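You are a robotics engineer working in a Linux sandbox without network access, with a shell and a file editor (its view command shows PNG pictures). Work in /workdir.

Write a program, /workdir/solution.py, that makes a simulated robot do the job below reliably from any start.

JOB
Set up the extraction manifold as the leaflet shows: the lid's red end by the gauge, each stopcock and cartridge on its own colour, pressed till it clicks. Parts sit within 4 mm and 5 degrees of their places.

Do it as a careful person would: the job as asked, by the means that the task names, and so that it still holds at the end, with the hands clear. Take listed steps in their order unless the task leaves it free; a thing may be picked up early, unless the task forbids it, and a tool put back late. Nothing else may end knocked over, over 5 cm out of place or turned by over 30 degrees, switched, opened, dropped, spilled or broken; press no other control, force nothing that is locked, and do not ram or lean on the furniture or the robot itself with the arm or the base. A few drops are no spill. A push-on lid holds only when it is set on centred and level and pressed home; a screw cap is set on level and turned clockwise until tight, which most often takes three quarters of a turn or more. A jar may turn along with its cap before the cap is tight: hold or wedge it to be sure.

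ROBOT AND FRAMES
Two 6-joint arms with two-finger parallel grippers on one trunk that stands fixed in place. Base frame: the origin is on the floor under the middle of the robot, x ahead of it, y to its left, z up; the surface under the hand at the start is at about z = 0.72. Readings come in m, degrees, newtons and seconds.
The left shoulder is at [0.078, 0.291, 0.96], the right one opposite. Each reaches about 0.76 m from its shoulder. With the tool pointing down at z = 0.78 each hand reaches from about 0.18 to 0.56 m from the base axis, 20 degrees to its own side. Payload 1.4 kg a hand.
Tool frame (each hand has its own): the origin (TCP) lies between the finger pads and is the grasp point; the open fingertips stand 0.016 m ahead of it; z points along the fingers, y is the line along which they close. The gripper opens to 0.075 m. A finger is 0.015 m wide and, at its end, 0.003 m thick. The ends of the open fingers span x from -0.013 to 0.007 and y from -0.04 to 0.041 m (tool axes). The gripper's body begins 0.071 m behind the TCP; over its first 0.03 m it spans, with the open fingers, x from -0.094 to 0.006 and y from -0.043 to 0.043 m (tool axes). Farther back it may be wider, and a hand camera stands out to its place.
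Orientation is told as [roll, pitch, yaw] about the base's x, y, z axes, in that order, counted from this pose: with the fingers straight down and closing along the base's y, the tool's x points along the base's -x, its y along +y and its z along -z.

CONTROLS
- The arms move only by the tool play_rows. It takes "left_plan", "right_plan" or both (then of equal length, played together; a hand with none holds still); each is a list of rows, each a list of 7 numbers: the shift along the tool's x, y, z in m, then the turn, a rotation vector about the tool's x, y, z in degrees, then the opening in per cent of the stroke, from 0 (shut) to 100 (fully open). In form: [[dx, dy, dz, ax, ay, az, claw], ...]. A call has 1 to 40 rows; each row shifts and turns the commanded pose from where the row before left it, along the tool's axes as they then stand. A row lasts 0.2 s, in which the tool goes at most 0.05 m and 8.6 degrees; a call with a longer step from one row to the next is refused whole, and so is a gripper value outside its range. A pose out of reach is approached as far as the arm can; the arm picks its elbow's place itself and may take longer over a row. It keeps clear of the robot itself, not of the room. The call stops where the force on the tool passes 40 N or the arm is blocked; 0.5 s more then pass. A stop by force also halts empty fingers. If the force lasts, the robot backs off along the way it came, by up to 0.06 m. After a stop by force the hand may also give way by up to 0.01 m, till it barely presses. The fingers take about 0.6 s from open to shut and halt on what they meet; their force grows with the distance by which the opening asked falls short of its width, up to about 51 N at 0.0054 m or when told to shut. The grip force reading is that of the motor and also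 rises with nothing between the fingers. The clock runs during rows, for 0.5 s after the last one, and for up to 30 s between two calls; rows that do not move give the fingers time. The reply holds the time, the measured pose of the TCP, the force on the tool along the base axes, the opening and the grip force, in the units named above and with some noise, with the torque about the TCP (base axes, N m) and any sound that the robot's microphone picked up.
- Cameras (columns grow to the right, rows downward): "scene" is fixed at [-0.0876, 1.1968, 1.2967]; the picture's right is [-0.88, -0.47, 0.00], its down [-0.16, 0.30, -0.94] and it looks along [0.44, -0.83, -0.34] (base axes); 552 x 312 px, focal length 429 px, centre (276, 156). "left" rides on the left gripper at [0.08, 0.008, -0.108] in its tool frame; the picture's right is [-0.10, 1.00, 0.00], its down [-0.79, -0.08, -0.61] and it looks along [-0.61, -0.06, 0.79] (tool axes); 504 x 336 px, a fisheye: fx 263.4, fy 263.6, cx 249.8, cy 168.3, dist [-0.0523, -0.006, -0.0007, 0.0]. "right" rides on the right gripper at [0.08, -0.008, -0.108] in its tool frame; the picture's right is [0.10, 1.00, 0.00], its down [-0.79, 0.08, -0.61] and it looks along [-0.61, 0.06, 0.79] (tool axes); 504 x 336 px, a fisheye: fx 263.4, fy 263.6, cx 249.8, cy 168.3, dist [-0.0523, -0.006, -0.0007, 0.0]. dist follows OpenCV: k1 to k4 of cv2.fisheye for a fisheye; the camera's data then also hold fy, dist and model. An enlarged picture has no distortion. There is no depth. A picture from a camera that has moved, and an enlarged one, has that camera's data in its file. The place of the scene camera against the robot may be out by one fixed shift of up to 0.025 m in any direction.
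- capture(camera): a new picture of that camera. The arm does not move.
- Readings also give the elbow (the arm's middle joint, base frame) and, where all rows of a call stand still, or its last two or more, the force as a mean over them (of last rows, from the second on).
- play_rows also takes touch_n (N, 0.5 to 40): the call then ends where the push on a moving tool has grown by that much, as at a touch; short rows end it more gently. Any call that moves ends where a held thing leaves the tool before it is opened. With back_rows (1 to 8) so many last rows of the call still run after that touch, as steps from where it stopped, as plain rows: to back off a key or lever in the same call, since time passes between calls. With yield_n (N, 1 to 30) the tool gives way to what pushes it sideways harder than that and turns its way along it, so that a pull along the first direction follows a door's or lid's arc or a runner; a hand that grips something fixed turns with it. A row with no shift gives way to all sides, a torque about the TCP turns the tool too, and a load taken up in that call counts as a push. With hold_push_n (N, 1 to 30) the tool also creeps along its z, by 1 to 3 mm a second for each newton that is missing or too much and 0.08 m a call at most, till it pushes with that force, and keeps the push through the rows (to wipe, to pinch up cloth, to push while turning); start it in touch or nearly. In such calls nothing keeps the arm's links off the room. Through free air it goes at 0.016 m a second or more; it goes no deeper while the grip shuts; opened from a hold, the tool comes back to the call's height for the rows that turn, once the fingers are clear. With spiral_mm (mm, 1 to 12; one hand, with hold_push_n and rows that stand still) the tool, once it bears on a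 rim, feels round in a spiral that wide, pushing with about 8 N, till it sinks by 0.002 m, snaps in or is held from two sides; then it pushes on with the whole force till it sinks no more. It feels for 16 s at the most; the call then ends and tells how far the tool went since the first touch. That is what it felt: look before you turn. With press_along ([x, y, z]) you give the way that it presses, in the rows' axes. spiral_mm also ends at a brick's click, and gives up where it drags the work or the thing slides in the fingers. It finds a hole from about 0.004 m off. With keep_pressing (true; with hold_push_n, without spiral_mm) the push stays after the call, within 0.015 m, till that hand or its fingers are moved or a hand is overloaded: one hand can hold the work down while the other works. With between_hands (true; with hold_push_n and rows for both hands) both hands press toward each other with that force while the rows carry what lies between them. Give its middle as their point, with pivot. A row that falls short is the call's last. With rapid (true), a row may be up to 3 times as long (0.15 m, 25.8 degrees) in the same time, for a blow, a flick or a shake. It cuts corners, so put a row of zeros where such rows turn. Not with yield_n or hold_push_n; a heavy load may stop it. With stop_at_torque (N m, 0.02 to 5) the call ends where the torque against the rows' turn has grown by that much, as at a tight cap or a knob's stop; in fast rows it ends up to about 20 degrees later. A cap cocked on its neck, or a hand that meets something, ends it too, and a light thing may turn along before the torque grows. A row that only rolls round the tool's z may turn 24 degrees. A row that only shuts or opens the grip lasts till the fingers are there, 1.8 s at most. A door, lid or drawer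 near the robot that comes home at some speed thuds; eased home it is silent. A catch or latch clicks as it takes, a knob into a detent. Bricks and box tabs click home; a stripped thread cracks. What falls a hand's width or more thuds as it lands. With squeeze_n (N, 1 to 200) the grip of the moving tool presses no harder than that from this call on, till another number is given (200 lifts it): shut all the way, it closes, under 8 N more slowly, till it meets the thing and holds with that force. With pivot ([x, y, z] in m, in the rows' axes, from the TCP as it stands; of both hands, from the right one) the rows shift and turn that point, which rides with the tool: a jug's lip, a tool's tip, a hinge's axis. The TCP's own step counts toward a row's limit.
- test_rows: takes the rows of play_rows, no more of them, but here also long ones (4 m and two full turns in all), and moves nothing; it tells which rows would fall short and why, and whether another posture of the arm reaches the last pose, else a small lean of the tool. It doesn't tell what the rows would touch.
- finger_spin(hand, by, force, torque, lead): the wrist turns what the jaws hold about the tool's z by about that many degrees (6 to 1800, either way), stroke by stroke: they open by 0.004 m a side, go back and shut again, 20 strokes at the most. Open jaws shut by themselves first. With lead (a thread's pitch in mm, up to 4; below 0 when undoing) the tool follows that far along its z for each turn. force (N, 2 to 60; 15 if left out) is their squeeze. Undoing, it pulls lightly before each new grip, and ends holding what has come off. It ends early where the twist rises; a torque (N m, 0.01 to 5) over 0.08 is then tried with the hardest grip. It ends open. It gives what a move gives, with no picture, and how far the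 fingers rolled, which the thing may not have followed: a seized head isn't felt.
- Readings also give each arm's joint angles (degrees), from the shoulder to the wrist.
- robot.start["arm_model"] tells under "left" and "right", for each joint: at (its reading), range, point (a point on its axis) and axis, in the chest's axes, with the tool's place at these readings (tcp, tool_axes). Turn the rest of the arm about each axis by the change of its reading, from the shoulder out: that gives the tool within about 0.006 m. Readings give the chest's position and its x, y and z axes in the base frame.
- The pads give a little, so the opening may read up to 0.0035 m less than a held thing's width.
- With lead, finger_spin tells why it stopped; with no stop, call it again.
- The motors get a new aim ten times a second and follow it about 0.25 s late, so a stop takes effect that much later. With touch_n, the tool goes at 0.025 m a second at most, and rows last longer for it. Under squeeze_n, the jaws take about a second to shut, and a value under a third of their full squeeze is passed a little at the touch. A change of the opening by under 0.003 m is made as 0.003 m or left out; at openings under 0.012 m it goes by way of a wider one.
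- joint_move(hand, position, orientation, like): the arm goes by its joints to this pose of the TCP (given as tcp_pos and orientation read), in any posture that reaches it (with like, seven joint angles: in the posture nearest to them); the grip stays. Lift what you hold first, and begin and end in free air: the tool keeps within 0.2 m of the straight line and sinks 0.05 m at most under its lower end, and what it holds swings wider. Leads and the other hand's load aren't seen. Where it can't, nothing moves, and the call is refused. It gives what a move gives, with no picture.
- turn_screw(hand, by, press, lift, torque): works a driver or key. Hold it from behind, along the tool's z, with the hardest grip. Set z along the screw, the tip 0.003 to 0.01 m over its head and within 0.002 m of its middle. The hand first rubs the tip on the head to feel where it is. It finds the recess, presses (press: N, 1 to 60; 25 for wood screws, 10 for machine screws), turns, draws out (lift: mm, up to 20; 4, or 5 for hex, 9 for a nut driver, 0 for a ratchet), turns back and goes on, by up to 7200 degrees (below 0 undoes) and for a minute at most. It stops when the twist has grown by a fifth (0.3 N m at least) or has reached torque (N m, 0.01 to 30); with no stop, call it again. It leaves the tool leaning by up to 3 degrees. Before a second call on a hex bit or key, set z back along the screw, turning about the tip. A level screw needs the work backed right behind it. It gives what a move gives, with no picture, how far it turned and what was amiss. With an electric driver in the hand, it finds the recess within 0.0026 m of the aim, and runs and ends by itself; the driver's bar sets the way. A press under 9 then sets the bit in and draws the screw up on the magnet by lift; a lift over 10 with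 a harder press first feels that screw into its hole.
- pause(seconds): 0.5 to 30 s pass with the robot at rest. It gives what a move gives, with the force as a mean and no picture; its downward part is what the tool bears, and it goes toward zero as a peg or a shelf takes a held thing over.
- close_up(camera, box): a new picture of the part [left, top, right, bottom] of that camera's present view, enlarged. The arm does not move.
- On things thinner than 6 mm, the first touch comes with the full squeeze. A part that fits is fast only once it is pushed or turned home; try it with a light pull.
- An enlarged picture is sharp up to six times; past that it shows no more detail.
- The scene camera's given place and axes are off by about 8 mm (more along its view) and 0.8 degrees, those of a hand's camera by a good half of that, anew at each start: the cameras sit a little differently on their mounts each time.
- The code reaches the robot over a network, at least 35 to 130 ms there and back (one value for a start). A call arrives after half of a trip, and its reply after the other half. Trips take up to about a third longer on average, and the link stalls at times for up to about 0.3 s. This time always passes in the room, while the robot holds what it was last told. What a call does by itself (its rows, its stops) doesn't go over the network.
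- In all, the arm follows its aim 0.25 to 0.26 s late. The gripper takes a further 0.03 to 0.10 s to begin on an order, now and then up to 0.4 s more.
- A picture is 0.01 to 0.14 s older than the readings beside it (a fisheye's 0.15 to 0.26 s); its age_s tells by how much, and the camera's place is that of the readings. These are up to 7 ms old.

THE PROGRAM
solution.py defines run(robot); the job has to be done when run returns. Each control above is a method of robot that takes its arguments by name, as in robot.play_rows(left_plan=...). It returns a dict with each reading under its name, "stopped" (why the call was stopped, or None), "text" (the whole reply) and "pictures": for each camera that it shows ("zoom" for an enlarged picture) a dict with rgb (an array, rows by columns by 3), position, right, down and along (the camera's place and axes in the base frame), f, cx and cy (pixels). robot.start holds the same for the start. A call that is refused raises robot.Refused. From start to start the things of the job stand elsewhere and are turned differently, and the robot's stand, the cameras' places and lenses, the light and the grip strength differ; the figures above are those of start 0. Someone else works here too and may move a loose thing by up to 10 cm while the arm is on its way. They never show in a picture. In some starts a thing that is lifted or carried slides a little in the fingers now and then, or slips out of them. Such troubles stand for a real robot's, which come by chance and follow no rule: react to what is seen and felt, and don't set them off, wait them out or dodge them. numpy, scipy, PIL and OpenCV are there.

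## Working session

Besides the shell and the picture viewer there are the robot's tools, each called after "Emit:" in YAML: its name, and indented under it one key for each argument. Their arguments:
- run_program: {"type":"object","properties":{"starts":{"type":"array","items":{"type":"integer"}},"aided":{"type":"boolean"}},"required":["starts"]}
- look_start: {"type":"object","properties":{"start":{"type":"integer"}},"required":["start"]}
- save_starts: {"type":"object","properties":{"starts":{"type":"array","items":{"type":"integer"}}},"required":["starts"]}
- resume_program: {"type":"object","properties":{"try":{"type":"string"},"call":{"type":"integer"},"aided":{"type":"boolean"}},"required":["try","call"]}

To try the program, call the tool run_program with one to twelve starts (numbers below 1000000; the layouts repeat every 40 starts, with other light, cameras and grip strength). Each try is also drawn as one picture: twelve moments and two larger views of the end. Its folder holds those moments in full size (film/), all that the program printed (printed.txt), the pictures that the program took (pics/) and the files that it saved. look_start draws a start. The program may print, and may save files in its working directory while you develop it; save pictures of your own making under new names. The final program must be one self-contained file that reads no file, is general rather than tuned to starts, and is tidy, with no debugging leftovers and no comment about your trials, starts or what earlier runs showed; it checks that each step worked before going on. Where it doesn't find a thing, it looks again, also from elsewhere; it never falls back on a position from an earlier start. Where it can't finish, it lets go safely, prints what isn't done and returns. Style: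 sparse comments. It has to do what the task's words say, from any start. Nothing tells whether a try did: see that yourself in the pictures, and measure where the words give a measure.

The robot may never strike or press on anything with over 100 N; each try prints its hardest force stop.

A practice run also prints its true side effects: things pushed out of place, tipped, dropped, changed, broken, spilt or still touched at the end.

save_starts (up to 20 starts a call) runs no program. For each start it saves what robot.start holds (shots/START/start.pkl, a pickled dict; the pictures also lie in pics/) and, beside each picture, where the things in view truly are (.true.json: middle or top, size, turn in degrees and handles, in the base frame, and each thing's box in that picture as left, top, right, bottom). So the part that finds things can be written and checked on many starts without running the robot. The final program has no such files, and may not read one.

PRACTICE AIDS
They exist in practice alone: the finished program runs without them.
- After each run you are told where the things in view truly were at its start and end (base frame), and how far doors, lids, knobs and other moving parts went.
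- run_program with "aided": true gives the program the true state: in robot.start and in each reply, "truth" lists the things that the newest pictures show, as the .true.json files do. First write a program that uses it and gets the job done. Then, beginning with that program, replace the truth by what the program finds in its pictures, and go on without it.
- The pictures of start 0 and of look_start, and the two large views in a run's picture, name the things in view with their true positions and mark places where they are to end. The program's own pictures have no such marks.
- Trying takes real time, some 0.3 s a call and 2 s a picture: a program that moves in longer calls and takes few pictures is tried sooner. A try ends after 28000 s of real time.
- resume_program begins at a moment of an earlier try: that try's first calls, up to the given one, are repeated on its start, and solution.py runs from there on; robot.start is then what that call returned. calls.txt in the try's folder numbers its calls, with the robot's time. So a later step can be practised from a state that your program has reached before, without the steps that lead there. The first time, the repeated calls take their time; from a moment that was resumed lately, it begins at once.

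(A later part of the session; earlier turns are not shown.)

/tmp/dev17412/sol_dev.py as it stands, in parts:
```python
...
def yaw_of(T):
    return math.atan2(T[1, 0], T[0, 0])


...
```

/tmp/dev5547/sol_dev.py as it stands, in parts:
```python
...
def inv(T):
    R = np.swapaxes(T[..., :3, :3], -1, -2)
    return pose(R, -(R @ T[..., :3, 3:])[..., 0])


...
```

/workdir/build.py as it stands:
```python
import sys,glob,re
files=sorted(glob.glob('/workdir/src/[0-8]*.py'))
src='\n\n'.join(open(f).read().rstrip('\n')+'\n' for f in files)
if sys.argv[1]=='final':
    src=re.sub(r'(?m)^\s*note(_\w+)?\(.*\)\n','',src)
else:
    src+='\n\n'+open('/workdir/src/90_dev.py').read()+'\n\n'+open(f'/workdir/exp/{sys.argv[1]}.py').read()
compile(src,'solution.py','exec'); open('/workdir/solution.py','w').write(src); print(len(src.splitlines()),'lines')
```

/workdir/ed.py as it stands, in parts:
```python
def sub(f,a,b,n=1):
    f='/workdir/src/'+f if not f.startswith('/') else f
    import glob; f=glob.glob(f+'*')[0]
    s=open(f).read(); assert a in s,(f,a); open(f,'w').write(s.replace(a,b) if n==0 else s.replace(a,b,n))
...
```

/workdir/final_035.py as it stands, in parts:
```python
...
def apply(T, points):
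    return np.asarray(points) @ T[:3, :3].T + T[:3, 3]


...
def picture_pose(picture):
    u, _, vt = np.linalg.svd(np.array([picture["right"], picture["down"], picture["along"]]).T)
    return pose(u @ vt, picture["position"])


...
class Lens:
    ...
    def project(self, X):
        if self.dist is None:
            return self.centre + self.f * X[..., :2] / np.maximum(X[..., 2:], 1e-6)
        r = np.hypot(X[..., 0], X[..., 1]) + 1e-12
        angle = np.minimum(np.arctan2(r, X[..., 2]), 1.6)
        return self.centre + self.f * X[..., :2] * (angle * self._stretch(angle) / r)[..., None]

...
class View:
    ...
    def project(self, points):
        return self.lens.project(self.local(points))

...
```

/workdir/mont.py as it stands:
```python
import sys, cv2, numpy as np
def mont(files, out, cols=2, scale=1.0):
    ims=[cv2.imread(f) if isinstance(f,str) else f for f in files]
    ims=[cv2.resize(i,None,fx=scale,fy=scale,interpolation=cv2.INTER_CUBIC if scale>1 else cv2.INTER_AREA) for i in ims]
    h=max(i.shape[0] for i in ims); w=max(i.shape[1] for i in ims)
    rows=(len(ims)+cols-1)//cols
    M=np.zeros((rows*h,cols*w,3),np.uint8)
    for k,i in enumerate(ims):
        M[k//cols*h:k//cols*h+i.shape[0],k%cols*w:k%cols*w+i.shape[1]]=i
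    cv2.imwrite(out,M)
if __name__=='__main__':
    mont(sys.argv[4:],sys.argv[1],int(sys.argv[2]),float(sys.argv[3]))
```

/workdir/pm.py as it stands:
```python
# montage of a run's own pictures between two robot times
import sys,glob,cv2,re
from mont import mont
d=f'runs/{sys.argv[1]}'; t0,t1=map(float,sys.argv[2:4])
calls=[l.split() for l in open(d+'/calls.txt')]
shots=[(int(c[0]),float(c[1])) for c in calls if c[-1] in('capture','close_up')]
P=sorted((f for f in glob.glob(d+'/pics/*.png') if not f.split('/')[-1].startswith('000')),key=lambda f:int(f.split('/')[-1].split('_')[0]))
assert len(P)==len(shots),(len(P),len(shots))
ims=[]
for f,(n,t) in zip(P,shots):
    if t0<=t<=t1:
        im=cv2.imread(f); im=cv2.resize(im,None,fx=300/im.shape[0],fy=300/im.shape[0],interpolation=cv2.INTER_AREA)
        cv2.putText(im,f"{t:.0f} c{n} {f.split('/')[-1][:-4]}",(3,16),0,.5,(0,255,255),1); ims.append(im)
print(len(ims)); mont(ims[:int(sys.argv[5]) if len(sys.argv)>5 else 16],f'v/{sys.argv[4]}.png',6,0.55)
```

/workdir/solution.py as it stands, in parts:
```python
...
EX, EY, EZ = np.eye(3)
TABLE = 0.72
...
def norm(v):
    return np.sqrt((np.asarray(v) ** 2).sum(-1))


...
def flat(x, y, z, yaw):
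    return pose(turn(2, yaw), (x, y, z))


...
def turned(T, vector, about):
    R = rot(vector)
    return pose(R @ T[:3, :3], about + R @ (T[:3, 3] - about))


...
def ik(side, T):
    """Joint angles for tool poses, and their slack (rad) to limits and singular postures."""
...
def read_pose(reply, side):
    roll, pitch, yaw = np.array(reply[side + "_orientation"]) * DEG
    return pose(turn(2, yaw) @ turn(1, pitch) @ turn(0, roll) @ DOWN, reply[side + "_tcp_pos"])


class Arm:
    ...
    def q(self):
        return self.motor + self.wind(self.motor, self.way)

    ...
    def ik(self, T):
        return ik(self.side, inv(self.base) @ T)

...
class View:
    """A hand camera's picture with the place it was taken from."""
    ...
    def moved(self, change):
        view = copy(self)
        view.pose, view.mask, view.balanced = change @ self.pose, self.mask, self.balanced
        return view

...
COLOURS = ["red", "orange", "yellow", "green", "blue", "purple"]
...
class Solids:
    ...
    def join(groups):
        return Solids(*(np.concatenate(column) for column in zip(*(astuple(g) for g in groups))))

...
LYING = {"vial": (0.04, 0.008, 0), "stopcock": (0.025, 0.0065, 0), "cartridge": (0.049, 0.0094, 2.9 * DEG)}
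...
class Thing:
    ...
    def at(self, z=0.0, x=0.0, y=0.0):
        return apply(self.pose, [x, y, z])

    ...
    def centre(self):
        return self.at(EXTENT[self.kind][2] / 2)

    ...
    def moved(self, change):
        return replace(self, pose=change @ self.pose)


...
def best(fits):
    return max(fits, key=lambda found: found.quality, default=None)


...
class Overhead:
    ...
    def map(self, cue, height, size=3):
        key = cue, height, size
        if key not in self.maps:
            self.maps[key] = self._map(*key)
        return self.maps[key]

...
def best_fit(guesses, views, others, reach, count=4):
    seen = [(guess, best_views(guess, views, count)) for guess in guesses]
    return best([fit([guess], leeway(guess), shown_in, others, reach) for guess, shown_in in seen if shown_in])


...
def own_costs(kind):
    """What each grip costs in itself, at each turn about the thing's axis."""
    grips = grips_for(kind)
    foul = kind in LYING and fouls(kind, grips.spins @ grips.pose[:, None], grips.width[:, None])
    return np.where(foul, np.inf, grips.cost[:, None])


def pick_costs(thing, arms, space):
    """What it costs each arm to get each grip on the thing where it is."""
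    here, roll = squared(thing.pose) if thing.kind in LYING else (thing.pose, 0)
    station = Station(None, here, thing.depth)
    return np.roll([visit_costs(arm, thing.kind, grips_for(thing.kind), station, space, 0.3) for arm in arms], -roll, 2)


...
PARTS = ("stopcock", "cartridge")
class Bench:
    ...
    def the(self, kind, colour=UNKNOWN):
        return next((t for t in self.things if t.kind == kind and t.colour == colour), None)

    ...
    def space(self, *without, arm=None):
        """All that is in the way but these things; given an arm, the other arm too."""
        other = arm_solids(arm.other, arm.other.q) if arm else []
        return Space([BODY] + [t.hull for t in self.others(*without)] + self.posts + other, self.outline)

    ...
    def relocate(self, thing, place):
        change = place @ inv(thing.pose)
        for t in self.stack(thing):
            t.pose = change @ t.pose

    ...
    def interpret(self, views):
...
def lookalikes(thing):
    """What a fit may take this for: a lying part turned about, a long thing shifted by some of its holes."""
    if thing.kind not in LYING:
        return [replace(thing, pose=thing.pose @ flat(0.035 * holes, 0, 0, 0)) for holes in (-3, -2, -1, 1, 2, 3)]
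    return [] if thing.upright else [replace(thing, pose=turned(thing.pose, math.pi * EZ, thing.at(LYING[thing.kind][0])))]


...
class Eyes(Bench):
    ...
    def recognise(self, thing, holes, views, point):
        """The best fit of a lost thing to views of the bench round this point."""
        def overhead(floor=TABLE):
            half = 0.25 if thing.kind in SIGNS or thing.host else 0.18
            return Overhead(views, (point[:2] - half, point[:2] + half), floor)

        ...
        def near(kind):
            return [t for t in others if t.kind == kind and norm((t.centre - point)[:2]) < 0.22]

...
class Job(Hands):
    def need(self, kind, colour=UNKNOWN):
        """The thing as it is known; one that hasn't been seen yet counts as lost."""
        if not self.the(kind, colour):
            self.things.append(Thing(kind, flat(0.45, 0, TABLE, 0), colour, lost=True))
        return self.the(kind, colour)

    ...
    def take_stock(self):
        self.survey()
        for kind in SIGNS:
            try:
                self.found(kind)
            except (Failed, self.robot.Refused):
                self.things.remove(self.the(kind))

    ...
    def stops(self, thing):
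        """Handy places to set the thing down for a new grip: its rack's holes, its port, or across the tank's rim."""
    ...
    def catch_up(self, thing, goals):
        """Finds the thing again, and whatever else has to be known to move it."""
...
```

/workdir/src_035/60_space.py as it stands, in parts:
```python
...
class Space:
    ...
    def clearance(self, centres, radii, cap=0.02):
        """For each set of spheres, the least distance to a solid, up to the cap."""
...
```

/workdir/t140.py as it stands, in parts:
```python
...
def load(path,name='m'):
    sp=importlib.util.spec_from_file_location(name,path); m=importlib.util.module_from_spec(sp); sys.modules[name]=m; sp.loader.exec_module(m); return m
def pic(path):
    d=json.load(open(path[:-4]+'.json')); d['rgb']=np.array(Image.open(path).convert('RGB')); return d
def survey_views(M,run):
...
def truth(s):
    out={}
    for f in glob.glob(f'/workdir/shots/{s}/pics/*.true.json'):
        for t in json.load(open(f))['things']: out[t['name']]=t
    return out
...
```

```bash
cd /workdir && grep -n "class Stuck" -B2 -A3 src/*.py; cat ed.py; cat > e143.py <<'E'
from ed import sub, between
sub('72','''def lookalikes(thing):
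    """What a fit may take this for: a lying part turned about, a long thing shifted by some of its holes."""
    if thing.kind not in LYING:
        return [replace(thing, pose=thing.pose @ flat(0.035 * holes, 0, 0, 0)) for holes in (-3, -2, -1, 1, 2, 3)]
    return [] if thing.upright else [replace(thing, pose=turned(thing.pose, math.pi * EZ, thing.at(LYING[thing.kind][0])))]


''','')
sub('50','''def find_big(kind, overhead, others):''','''def lookalikes(thing):
    """What a fit may take this for: a lying part turned about, a long thing shifted by some of its holes."""
    if thing.kind not in LYING:
        pitch = 0.04 if "rack" in thing.kind else 0.035
        return [replace(thing, pose=thing.pose @ flat(pitch * holes, 0, 0, 0)) for holes in (-3, -2, -1, 1, 2, 3)]
    return [] if thing.upright else [replace(thing, pose=turned(thing.pose, math.pi * EZ, thing.at(LYING[thing.kind][0])))]


def find_big(kind, overhead, others):''')
sub('50','''    if found and kind == "tank":
''','''    if found and kind not in ("tank", "lid"):
        found = best(filter(None, [found, best_fit(lookalikes(found.thing), overhead.views, others, 0.004, 6)]))
    if found and kind == "tank":
''')
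E
PYTHONPATH=/workdir python3 e143.py && python3 build.py final && cp solution.py cand.py && cp final_035.py solution.py
cat > t143.py <<'E'
import sys
from t140 import *
M=load(sys.argv[1])
fb=M.find_big; lk=M.lookalikes
for run in sys.argv[2:]:
    try: J,V=survey_views(M,run)
    except Exception as e: print(run,'ERR',repr(e)[:100]); continue
    out=[]
    def find_big(kind,o,others):
        f=fb(kind,o,others)
        if kind not in('tank','lid'):
            qs=[M.best_fit([g],o.views,others,0.004,6) for g in lk(f.thing)[2:4]]
            M.lookalikes=lambda t:[]; f0=fb(kind,o,others); M.lookalikes=lk
            d=M.norm(f0.thing.at()-f.thing.at())
            out.append(f"{kind[:4]} {f.quality:.2f}/{max(q.quality for q in qs if q):.2f}"+(f" CHANGED {d:.3f} from {f0.quality:.2f}" if d>0.004 else ''))
        return f
    M.find_big=find_big
    J.interpret(V)
    miss=[f"{M.COLOURS[c]} {k}" for k in M.PARTS for c in range(6) if not J.the(k,c)]
    print(run,' | '.join(out),'MISSING' if miss else '',miss or '',flush=True)
E
(python3 t143.py cand.py 035_start{142,84,349,80,81,83,87,90,91,141,348} > l1.txt 2>&1 &) ; python3 t143.py cand.py 035_start72 034_start{59,60,63,64,65,66,67,70,71,199,82} > l2.txt 2>&1; sleep 5; cat l1.txt l2.txt
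```

```text
src/10_base.py-27-
src/10_base.py-28-
src/10_base.py:29:class Stuck(Failed):
src/10_base.py-30-    """There is no point in trying the step again just now."""
src/10_base.py-31-
src/10_base.py-32-
def sub(f,a,b,n=1):
    f='/workdir/src/'+f if not f.startswith('/') else f
    import glob; f=glob.glob(f+'*')[0]
    s=open(f).read(); assert a in s,(f,a); open(f,'w').write(s.replace(a,b) if n==0 else s.replace(a,b,n))
def between(f,a,b,new):
    import glob; f=glob.glob(('/workdir/src/'+f if not f.startswith('/') else f)+'*')[0]
    s=open(f).read(); i=s.index(a); j=s.index(b,i+len(a)) if b else len(s); open(f,'w').write(s[:i]+new+s[j:])
3009 lines
035_start142 carr 0.75/0.61 | vial 0.69/0.49 | stop 0.74/0.64 CHANGED 0.042 from 0.63 | cart 0.74/0.61 MISSING ['red cartridge']
035_start84 carr 0.85/0.66 | vial 0.63/0.55 | stop 0.83/0.67 | cart 0.72/0.56  
035_start349 carr 0.80/0.65 | vial 0.63/0.51 | stop 0.74/0.59 | cart 0.65/0.54  
035_start80 carr 0.86/0.70 | vial 0.70/0.62 | stop 0.78/0.61 | cart 0.69/0.58  
035_start81 carr 0.81/0.65 | vial 0.68/0.50 | stop 0.79/0.66 | cart 0.67/0.54  
035_start83 carr 0.80/0.67 | vial 0.68/0.55 | stop 0.84/0.68 | cart 0.73/0.59  
035_start87 carr 0.86/0.71 | vial 0.69/0.56 | stop 0.71/0.57 | cart 0.62/0.49  
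035_start90 carr 0.80/0.64 | vial 0.68/0.53 | stop 0.76/0.63 | cart 0.62/0.51  
035_start91 carr 0.82/0.64 | vial 0.67/0.49 | stop 0.77/0.68 | cart 0.68/0.59  
035_start141 carr 0.83/0.65 | vial 0.65/0.53 | stop 0.78/0.63 | cart 0.65/0.55  
035_start348 carr 0.78/0.64 | vial 0.73/0.58 | stop 0.72/0.56 | cart 0.75/0.61 MISSING ['green cartridge']
035_start72 carr 0.79/0.65 | vial 0.75/0.60 | stop 0.70/0.57 | cart 0.68/0.54  
034_start59 carr 0.86/0.69 | vial 0.72/0.58 | stop 0.72/0.58 | cart 0.63/0.53  
034_start60 carr 0.72/0.60 | vial 0.69/0.56 | stop 0.76/0.61 | cart 0.72/0.61  
034_start63 carr 0.82/0.66 | vial 0.69/0.58 | stop 0.76/0.57 | cart 0.90/0.72  
034_start64 carr 0.84/0.71 | vial 0.66/0.61 | stop 0.78/0.64 | cart 0.74/0.61  
034_start65 carr 0.88/0.72 | vial 0.74/0.58 | stop 0.75/0.61 | cart 0.78/0.63  
034_start66 carr 0.85/0.72 | vial 0.64/0.48 | stop 0.83/0.64 | cart 0.73/0.57  
034_start67 carr 0.84/0.66 | vial 0.67/0.55 | stop 0.84/0.69 | cart 0.65/0.52 MISSING ['green cartridge']
034_start70 carr 0.83/0.66 | vial 0.64/0.56 | stop 0.78/0.63 | cart 0.70/0.59  
034_start71 carr 0.79/0.66 | vial 0.69/0.54 | stop 0.81/0.66 | cart 0.68/0.56  
034_start199 carr 0.79/0.65 | vial 0.72/0.57 | stop 0.66/0.56 | cart 0.66/0.53 MISSING ['red stopcock']
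034_start82 carr 0.83/0.69 | vial 0.70/0.63 | stop 0.69/0.55 | cart 0.73/0.59  
```

```bash
cd /workdir && python3 pm.py 035_start84 1020 1150 a 40; python3 - <<'E'
import re
# timeline of S349: searches (runs of capture-only) and joint_moves (stops)
L=[l.split() for l in open('/workdir/runs/035_start349/calls.txt')]
print([ (l[0],l[1]) for l in L if l[3]=='joint_move'], len(L))
E
```

```text
21
[('1', '0.8'), ('2', '1.5'), ('1107', '1669.6'), ('1113', '1678.8'), ('1120', '1692.7'), ('1293', '1993.5'), ('1294', '1994.2'), ('1859', '2860.0')] 2348
```

View /workdir/v/a.png

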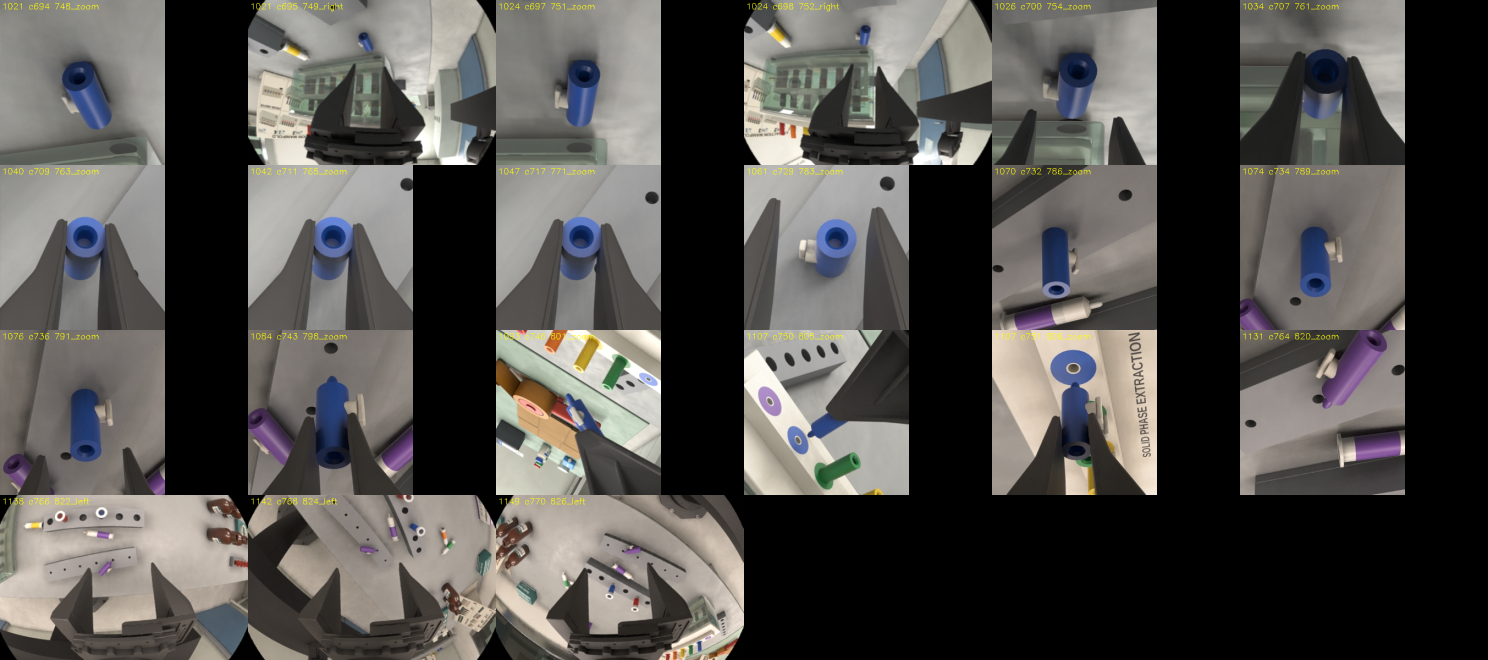

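```bash
cd /workdir && cat pm.py | head -40; cat > pw.py <<'E'
import sys,glob,os,json,cv2
from t140 import *
M=load('/workdir/final_035.py'); run=sys.argv[1]; P=np.array(eval(sys.argv[2])); t0,t1=float(sys.argv[3]),float(sys.argv[4]); half=float(sys.argv[5]) if len(sys.argv)>5 else 0.06
calls=[l.split() for l in open(f'/workdir/runs/{run}/calls.txt')]
shots=[(c[0],float(c[1])) for c in calls if c[3] in('capture','close_up')]
files=sorted(glob.glob(f'/workdir/runs/{run}/pics/*.png'),key=lambda f:int(os.path.basename(f).split('_')[0]))[3:]
ims=[]
for f,(c,t) in zip(files,shots):
    if not t0<=t<=t1: continue
    d=json.load(open(f[:-4]+'.json')); T=M.picture_pose(d); X=M.apply(M.inv(T),P)
    if X[2]<0.03 or M.norm(X)>0.6: continue
    d=pic(f); L=M.Lens(d); u=L.project(X)
    if (u<5).any() or (u>L.size-5).any(): continue
    r=half*L.f[0]/M.norm(X); s=75/r
    im=cv2.warpAffine(d['rgb'],np.array([[s,0,75-s*u[0]],[0,s,75-s*u[1]]]),(150,150),flags=cv2.INTER_CUBIC)
    cv2.putText(im,f'{t:.0f} c{c}',(2,12),0,0.45,(255,255,0),1); ims.append(im)
print(len(ims)); ims=ims[::len(ims)//70+1]
while len(ims)%10: ims.append(0*ims[0])
Image.fromarray(np.vstack([np.hstack(ims[i:i+10]) for i in range(0,len(ims),10)])).save('/workdir/v/a.png')
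E
python3 - <<'E'
from t140 import *
for n,t in truth(84).items(): print(n,t['centre'],t['yaw'],t['tilt'])
E
```

```text
# montage of a run's own pictures between two robot times
import sys,glob,cv2,re
from mont import mont
d=f'runs/{sys.argv[1]}'; t0,t1=map(float,sys.argv[2:4])
calls=[l.split() for l in open(d+'/calls.txt')]
shots=[(int(c[0]),float(c[1])) for c in calls if c[-1] in('capture','close_up')]
P=sorted((f for f in glob.glob(d+'/pics/*.png') if not f.split('/')[-1].startswith('000')),key=lambda f:int(f.split('/')[-1].split('_')[0]))
assert len(P)==len(shots),(len(P),len(shots))
ims=[]
for f,(n,t) in zip(P,shots):
    if t0<=t<=t1:
        im=cv2.imread(f); im=cv2.resize(im,None,fx=300/im.shape[0],fy=300/im.shape[0],interpolation=cv2.INTER_AREA)
        cv2.putText(im,f"{t:.0f} c{n} {f.split('/')[-1][:-4]}",(3,16),0,.5,(0,255,255),1); ims.append(im)
print(len(ims)); mont(ims[:int(sys.argv[5]) if len(sys.argv)>5 else 16],f'v/{sys.argv[4]}.png',6,0.55)
vacuum tank [0.474, 0.153, 0.779] 177.0 0
vial carrier [0.554, 0.471, 0.753] -104.0 0
collection vial [0.358, 0.305, 0.773] -107.0 0
manifold lid [0.659, -0.153, 0.736] 4.0 0
red stopcock [0.329, -0.2, 0.726] -44.0 90
orange stopcock [0.401, -0.059, 0.726] -169.0 90
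yellow stopcock [0.357, -0.303, 0.728] -83.0 90
green stopcock [0.384, 0.022, 0.728] -18.0 90
blue stopcock [0.303, 0.025, 0.726] 128.0 90
purple stopcock [0.365, -0.185, 0.749] -90.0 0
red cartridge [0.463, -0.085, 0.763] -90.0 0
```

```bash
cd /workdir && python3 pw.py 035_start84 "(0.36,-0.185,0.75)" 30 1140 0.07
```

```text
21
```

View /workdir/v/a.png

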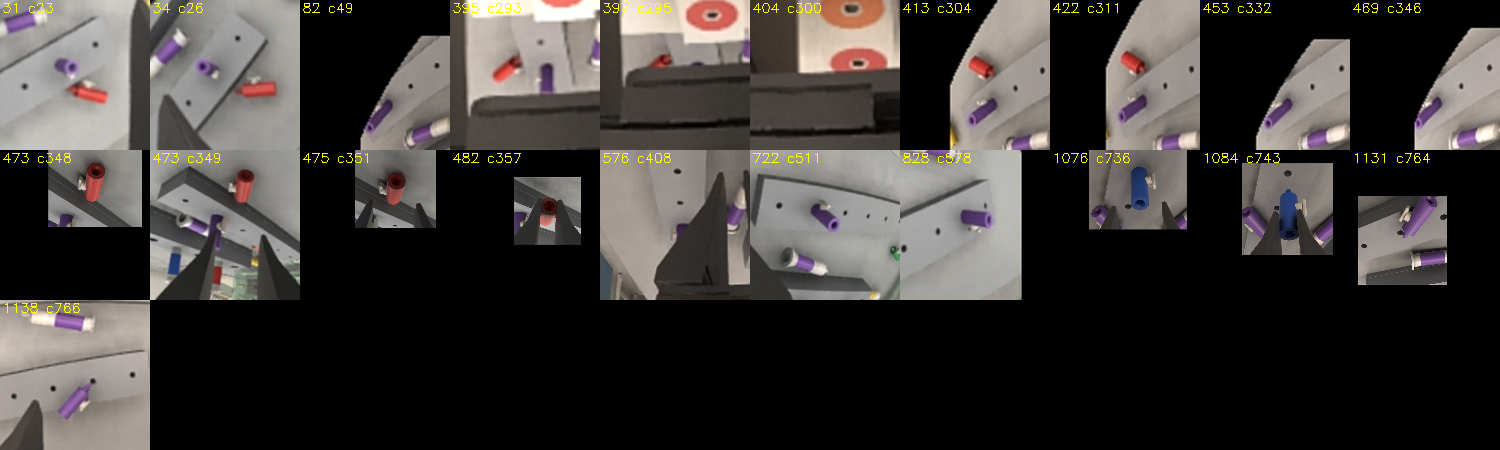

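```bash
cd /workdir && cat > e144.py <<'E'
from ed import sub, between
sub('72','''            for floor, least in [(TABLE, 0)] + [(lid.at(0.015)[2], 0.55) for lid in near("lid")]:
''','''            shelves = [t.at(height)[2] for kind, height in SHELVES.items() for t in near(kind)]
            for floor, least in [(TABLE, 0)] + [(shelf, 0.5) for shelf in shelves]:
''')
sub('72','''RETREATS = ''','''# What a part may come to lie on, and how high.
SHELVES = {"lid": 0.015, "stopcock rack": 0.018, "cartridge rack": 0.032}
RETREATS = ''')
sub('80','''        if not self.the(kind, colour):
            self.things.append(Thing(kind, flat(0.45, 0, TABLE, 0), colour, lost=True))
''','''        if not self.the(kind, colour):
            rack = self.the(kind + " rack")
            self.things.append(Thing(kind, rack.pose if rack else flat(0.45, 0, TABLE, 0), colour, lost=True))
''')
sub('80','''                self.things.remove(self.the(kind))
''','''                self.things.remove(self.the(kind))
        for kind, colour in product(PARTS, range(6)):
            with suppress(Failed, self.robot.Refused):
                self.catch_up(self.need(kind, colour), [])
''')
sub('80','''    def take_stock(self):
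''','''    def take_stock(self):
        """Finds everything before anything is moved."""
''')
E
PYTHONPATH=/workdir python3 e144.py && python3 build.py final && cp solution.py cand.py && cp final_035.py solution.py
cat > t144.py <<'E'
import sys
from t140 import *
M=load('cand.py')
def views_of(J,run,names):
    A={a.side:a for a in J.arms}; out=[]
    for name in names:
        p=pic(f'/workdir/runs/{run}/pics/{name}.png'); a=A[name.split('_')[1]]
        m0=M.inv(M.read_pose(J.robot.start,a.side))@M.picture_pose(J.robot.start['pictures'][a.side])
        a.motor=M.ik(a.side,M.picture_pose(p)@M.inv(m0))[0]; a.way=0*a.way
        out.append(M.View(p,a))
    return out
def check(run,kind,colour,names,gone):
    J,V=survey_views(M,run); J.interpret(V)
    thing=J.need(kind,colour); 
    for t in J.things:
        if str(t) in gone: t.lost=True
    thing.lost=True
    fl=M.find_lying
    def find_lying(k,c,o,others):
        r=fl(k,c,o,others); print('  floor',round(o.floor,3),[(round(f.quality,2),f.count,np.round(f.thing.centre,3).tolist()) for f in r]); return r
    M.find_lying=find_lying
    vs=views_of(J,run,names); t=time.time()
    f=J.recognise(thing,J.stops(thing),vs,thing.centre*(1,1,0)+M.TABLE*M.EZ); M.find_lying=fl
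    print(run,thing,f and (round(f.quality,2),np.round(f.thing.centre,3),f.thing.upright),round(time.time()-t,1))
    J.relocate(thing,f.thing.pose); thing.host,thing.depth,thing.lost=f.thing.host,f.thing.depth,False
    c=M.own_costs(kind)+M.pick_costs(thing,J.arms,J.space(thing)); print('  easiest',c.min(),M.pick_costs(thing,J.arms,J.space(thing)).min(),np.isfinite(c).sum())
check('035_start84','stopcock',5,['822_left','824_left','826_left'],['red stopcock','orange stopcock','yellow stopcock','green stopcock','blue stopcock'])
check('035_start142','stopcock',0,['513_left','515_left','517_right'],['blue stopcock'])
check('035_start142','cartridge',0,['513_left','515_left','517_right'],['blue stopcock','red stopcock'])
E
python3 t144.py
```

```text
3017 lines
  floor 0.72 [(np.float64(0.45), 29, [0.411, -0.165, 0.727]), (np.float64(0.42), 55, [0.333, -0.184, 0.727])]
  floor 0.736 [(np.float64(0.58), 94, [0.335, -0.175, 0.743]), (np.float64(0.3), 88, [0.407, -0.172, 0.742])]
  floor 0.752 [(np.float64(0.25), 93, [0.337, -0.176, 0.758]), (np.float64(0.23), 95, [0.408, -0.162, 0.759])]
035_start84 purple stopcock (np.float64(0.58), array([ 0.335, -0.175,  0.743]), np.False_) 2.4
  easiest 1.6295400765184889 0.6002485480498332 241
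  floor 0.72 [(np.float64(0.19), 29, [0.369, 0.161, 0.726])]
  floor 0.738 [(np.float64(0.56), 91, [0.363, 0.152, 0.744])]
  floor 0.752 [(np.float64(0.21), 105, [0.359, 0.156, 0.758])]
035_start142 red stopcock (np.float64(0.56), array([0.363, 0.152, 0.744]), np.False_) 1.6
  easiest 2.0823234983311325 0.48173106810285704 179
  floor 0.72 [(np.float64(0.72), 53, [0.48, 0.108, 0.729]), (np.float64(0.17), 62, [0.352, 0.168, 0.729])]
  floor 0.735 [(np.float64(0.24), 139, [0.368, 0.147, 0.744]), (np.float64(0.43), 72, [0.481, 0.112, 0.743])]
  floor 0.738 [(np.float64(0.25), 146, [0.348, 0.163, 0.746]), (np.float64(0.46), 74, [0.481, 0.113, 0.746])]
  floor 0.752 [(np.float64(0.4), 85, [0.482, 0.117, 0.761]), (np.float64(0.16), 155, [0.371, 0.148, 0.76])]
035_start142 red cartridge (np.float64(0.72), array([0.48 , 0.108, 0.729]), np.False_) 0.8
  easiest 5.0221166802155945 1.5421166802155941 16
```

```bash
cd /workdir && grep -n "LYING\[[a-z_.]*\]\[0\]" src/*.py; cat > e145.py <<'E'
from ed import sub, between
sub('72','''            shelves = [t.at(height)[2] for kind, height in SHELVES.items() for t in near(kind)]
            for floor, least in [(TABLE, 0)] + [(shelf, 0.5) for shelf in shelves]:
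                fits += [f for f in find_lying([thing.kind], thing.colour, overhead(floor), others) if f.quality > least]
''','''            fits = find_lying([thing.kind], thing.colour, overhead(), others)
            for shelf in sum(map(near, SHELVES), []):
                height, least = SHELVES[shelf.kind]
                fits += [f for f in find_lying([thing.kind], thing.colour, overhead(shelf.at(height)[2]), others)
                         if f.quality > least and Space([shelf.hull]).clearance(f.thing.centre[None, None], np.zeros(1))[0] < 0.012]
''')
sub('72','''# What a part may come to lie on, and how high.
SHELVES = {"lid": 0.015, "stopcock rack": 0.018, "cartridge rack": 0.032}
''','''# What a part may come to lie on: how high, and how well it must fit to be believed.
SHELVES = {"lid": (0.015, 0.55), "stopcock rack": (0.018, 0.35), "cartridge rack": (0.032, 0.35)}
''')
sub('72','all(norm(t.centre - f.thing.centre) > 0.01 for t in others)','all(norm(t.middle - f.thing.middle) > 0.01 for t in others)')
sub('40','''    @property
    def corners(self):''','''    @property
    def middle(self):
        """The middle of a part's colour."""
        return self.at(LYING[self.kind][0]) if self.kind in LYING else self.centre

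    @property
    def corners(self):''')
sub('50','thing.at(LYING[thing.kind][0])','thing.middle')
sub('70','part.at(LYING[part.kind][0])','part.middle')
sub('70','thing.at(LYING[thing.kind][0])','thing.middle')
E
PYTHONPATH=/workdir python3 e145.py && sed -n 1,200p src/60_space.py | grep -n "def clearance" -A16; python3 build.py final && cp solution.py cand.py && cp final_035.py solution.py; python3 t144.py; python3 - <<'E'
import glob,cv2,numpy as np
from mont import mont
d='runs/035_start349'
calls=[l.split() for l in open(d+'/calls.txt')]
shots=[(int(c[0]),float(c[1])) for c in calls if c[-1] in('capture','close_up')]
P=sorted((f for f in glob.glob(d+'/pics/*.png') if not f.split('/')[-1].startswith('000')),key=lambda f:int(f.split('/')[-1].split('_')[0]))
ims=[];last=0
for f,(n,t) in zip(P,shots):
    if 'zoom' in f and t>last+30:
        last=t; im=cv2.resize(cv2.imread(f),(130,130),interpolation=cv2.INTER_AREA); cv2.putText(im,f"{t:.0f}",(3,14),0,.5,(0,255,255),1); ims.append(im)
while len(ims)%12: ims.append(0*ims[0])
cv2.imwrite('v/a.png',np.vstack([np.hstack(ims[i:i+12]) for i in range(0,len(ims),12)]))
E
```

```text
src/50_find.py:136:    return [] if thing.upright else [replace(thing, pose=turned(thing.pose, math.pi * EZ, thing.at(LYING[thing.kind][0])))]
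src/50_find.py:183:    patches = overhead.map(colour, round(1000 * (SEAT[kind] + LYING[kind][0])) + 4, 6)
src/70_bench.py:130:            feet += [part.at(LYING[part.kind][0]) - LYING[part.kind][1] * EZ] * 2
src/70_bench.py:146:        x, y, _ = thing.at(LYING[thing.kind][0])
100:    def clearance(self, centres, radii, cap=0.02):
101-        """For each set of spheres, the least distance to a solid, up to the cap."""
102-        P = centres.reshape(-1, 3).astype(np.float32)
103-        r = np.tile(radii, len(centres)).astype(np.float32)
104-        low, high = (P - r[:, None] - cap).T.copy(), (P + r[:, None] + cap).T.copy()
105-        gaps = np.full(len(P), cap, np.float32)
106-        for T, size, rounded in zip(self.solids.pose, self.solids.size, self.solids.round):
107-            size = np.array([size[:2].max(), size[:2].max(), size[2]]) if rounded else size
108-            least, most = T[:3, 3] - abs(T[:3, :3]) @ size, T[:3, 3] + abs(T[:3, :3]) @ size
109-            beside = (low[0] < most[0]) & (high[0] > least[0]) & (low[1] < most[1]) & (high[1] > least[1])
110-            near = np.flatnonzero(beside & (low[2] < most[2]))
111-            if len(near):
112-                local = (P[near] - T[:3, 3]) @ T[:3, :3]
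113-                out = np.c_[norm(local[:, :2]), abs(local[:, 2])] - size[1:] if rounded else abs(local) - size
114-                gaps[near] = np.minimum(gaps[near], norm(np.maximum(out, 0)) + np.minimum(out.max(1), 0) - r[near])
115-        return gaps.reshape(centres.shape[:2]).min(1)
116-
3024 lines
  floor 0.72 [(np.float64(0.45), 29, [0.411, -0.165, 0.727]), (np.float64(0.42), 55, [0.333, -0.184, 0.727])]
  floor 0.736 [(np.float64(0.58), 94, [0.335, -0.175, 0.743]), (np.float64(0.3), 88, [0.407, -0.172, 0.742])]
  floor 0.752 [(np.float64(0.25), 93, [0.337, -0.176, 0.758]), (np.float64(0.23), 95, [0.408, -0.162, 0.759])]
035_start84 purple stopcock (np.float64(0.58), array([ 0.335, -0.175,  0.743]), np.False_) 2.4
  easiest 1.6295400765184889 0.6002485480498332 241
  floor 0.72 [(np.float64(0.19), 29, [0.369, 0.161, 0.726])]
  floor 0.738 [(np.float64(0.56), 91, [0.363, 0.152, 0.744])]
  floor 0.752 [(np.float64(0.21), 105, [0.359, 0.156, 0.758])]
035_start142 red stopcock (np.float64(0.56), array([0.363, 0.152, 0.744]), np.False_) 1.7
  easiest 2.0823234983311325 0.48173106810285704 179
  floor 0.72 [(np.float64(0.72), 53, [0.48, 0.108, 0.729]), (np.float64(0.17), 62, [0.352, 0.168, 0.729])]
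  floor 0.735 [(np.float64(0.24), 139, [0.368, 0.147, 0.744]), (np.float64(0.43), 72, [0.481, 0.112, 0.743])]
  floor 0.738 [(np.float64(0.25), 146, [0.348, 0.163, 0.746]), (np.float64(0.46), 74, [0.481, 0.113, 0.746])]
  floor 0.752 [(np.float64(0.4), 85, [0.482, 0.117, 0.761]), (np.float64(0.16), 155, [0.371, 0.148, 0.76])]
035_start142 red cartridge (np.float64(0.72), array([0.48 , 0.108, 0.729]), np.False_) 0.7
  easiest 5.0221166802155945 1.5421166802155941 16
```

View /workdir/v/a.png

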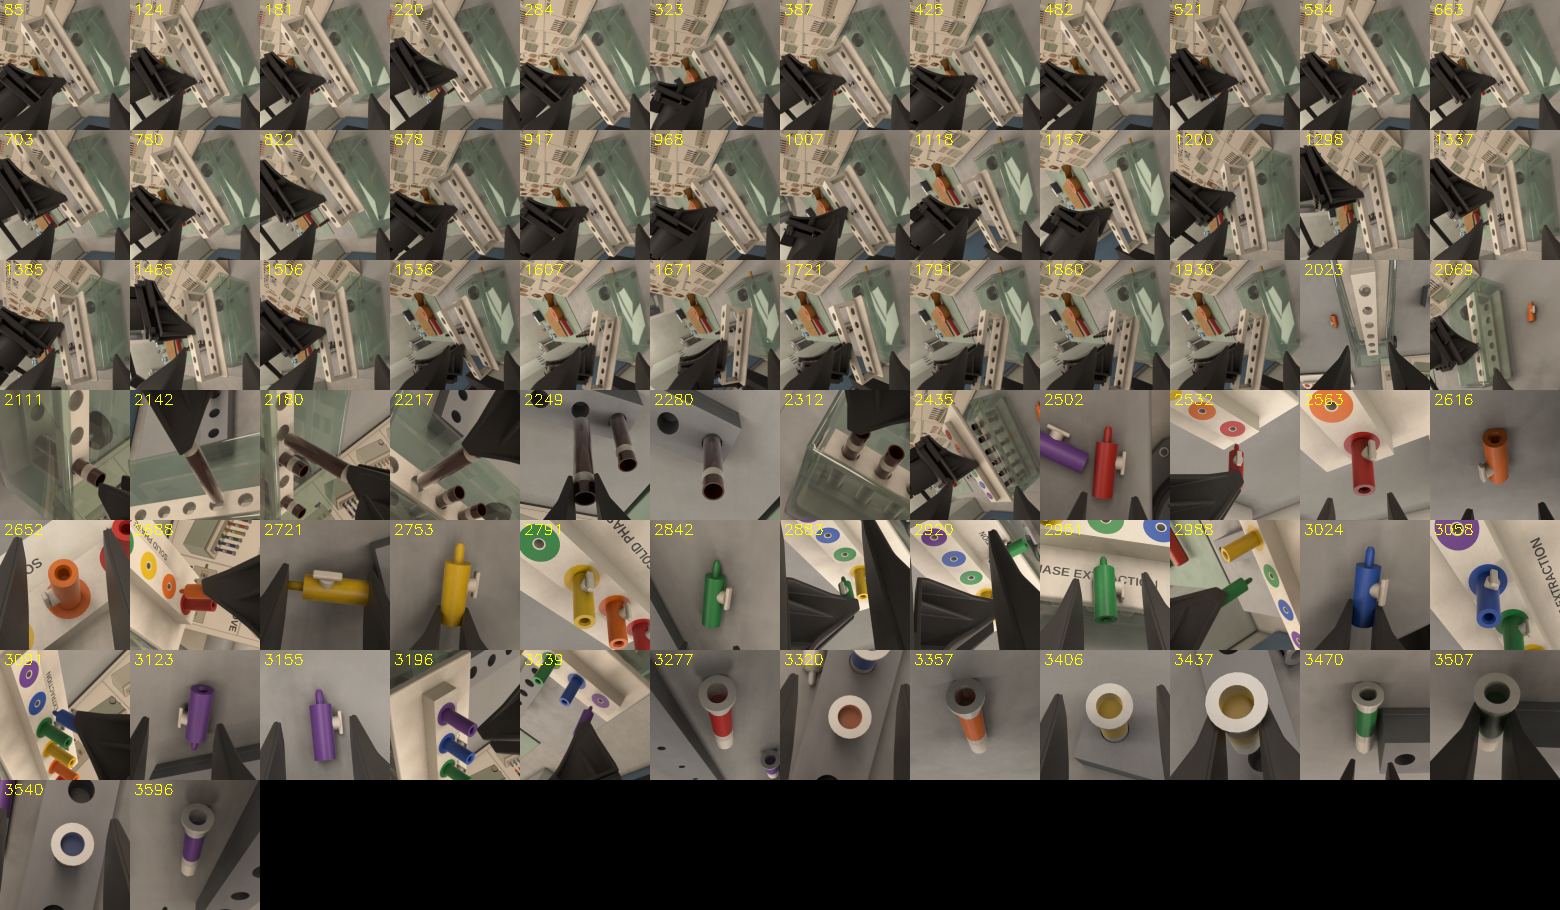

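```bash
cd /workdir && python3 pm.py 035_start349 60 230 a 30; awk '$2>40 && $2<200' runs/035_start349/calls.txt | awk '{printf "%s:%s:%s  ", $1,$2,substr($4,1,4)}'; python3 - <<'E'
from t140 import *
for n,t in truth(349).items(): print(n,t['centre'],t['yaw'],t['tilt'])
M=load('cand.py'); J,V=survey_views(M,'035_start349'); J.interpret(V)
for t in J.things:
    if t.kind in M.SIGNS: print(t,np.round(t.centre,3),round(M.yaw_of(t.pose)/M.DEG,1))
pickle.dump(([ (t.kind,t.pose,t.colour) for t in J.things],[(a.offset,a.mount,a.base,a.cast) for a in J.arms]),open('s349.pkl','wb'))
for a in J.arms: print(np.round(a.offset/M.DEG,1))
E
```

```text
24
30:42.2:play  31:42.2:capt  32:42.3:capt  33:58.8:play  34:58.8:capt  35:61.2:play  36:61.3:capt  37:63.2:play  38:63.3:capt  39:65.1:play  40:65.1:capt  41:66.6:play  42:67.5:play  43:69.5:play  44:71.1:play  45:71.1:capt  46:74.7:play  47:81.0:play  48:85.3:play  49:85.4:clos  50:85.4:capt  51:87.5:play  52:88.5:play  53:89.4:play  54:90.6:play  55:92.2:play  56:93.7:play  57:95.3:play  58:96.8:play  59:98.4:play  60:100.0:play  61:100.0:capt  62:102.5:play  63:103.9:play  64:103.9:clos  65:104.0:capt  66:106.0:play  67:107.0:play  68:107.9:play  69:108.9:play  70:110.1:play  71:111.6:play  72:113.2:play  73:114.7:play  74:116.3:play  75:117.9:play  76:119.4:play  77:119.5:capt  78:121.9:play  79:123.4:play  80:123.5:clos  81:123.5:capt  82:125.5:play  83:126.5:play  84:127.4:play  85:128.8:play  86:130.3:play  87:131.9:play  88:133.5:play  89:135.0:play  90:136.6:play  91:138.2:play  92:138.2:capt  93:140.3:play  94:147.2:play  95:148.6:play  96:149.7:play  97:150.7:play  98:152.3:play  99:153.6:play  100:155.4:play  101:155.4:capt  102:157.3:play  103:157.3:capt  104:158.9:play  105:159.9:play  106:160.8:play  107:161.8:play  108:163.8:play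  109:165.3:play  110:165.4:capt  111:170.1:play  112:176.7:play  113:181.1:play  114:181.2:clos  115:181.2:capt  116:183.2:play  117:184.2:play  118:185.1:play  119:186.2:play  120:187.3:play  121:189.0:play  122:190.6:play  123:192.1:play  124:193.7:play  125:195.2:play  126:196.8:play  127:196.9:capt  128:198.7:play  vacuum tank [0.45, 0.155, 0.779] -180.0 0
vial carrier [0.512, 0.397, 0.753] 95.0 0
collection vial [0.421, 0.304, 0.773] -87.0 0
manifold lid [0.738, -0.08, 0.736] 90.0 0
red stopcock [0.285, -0.239, 0.726] 171.0 90
orange stopcock [0.468, 0.032, 0.728] 86.0 90
yellow stopcock [0.354, -0.32, 0.728] -23.0 90
green stopcock [0.309, -0.142, 0.728] -28.0 90
blue stopcock [0.307, -0.026, 0.728] 54.0 90
purple stopcock [0.317, -0.251, 0.726] -118.0 90
red cartridge [0.415, -0.117, 0.729] -96.0 87
lid [ 0.736 -0.073  0.736] 90.3
carrier [0.507 0.399 0.754] 95.5
vial rack [0.41  0.405 0.736] 93.6
tank [0.437 0.145 0.779] -179.2
stopcock rack [ 0.369 -0.172  0.729] 90.6
cartridge rack [ 0.493 -0.227  0.736] 85.9
[-0.9  0.3 -0.  -0.1 -0.8  1.4]
[ 0.1  0.1 -0.2 -1.6 -1.3 -1.4]
```

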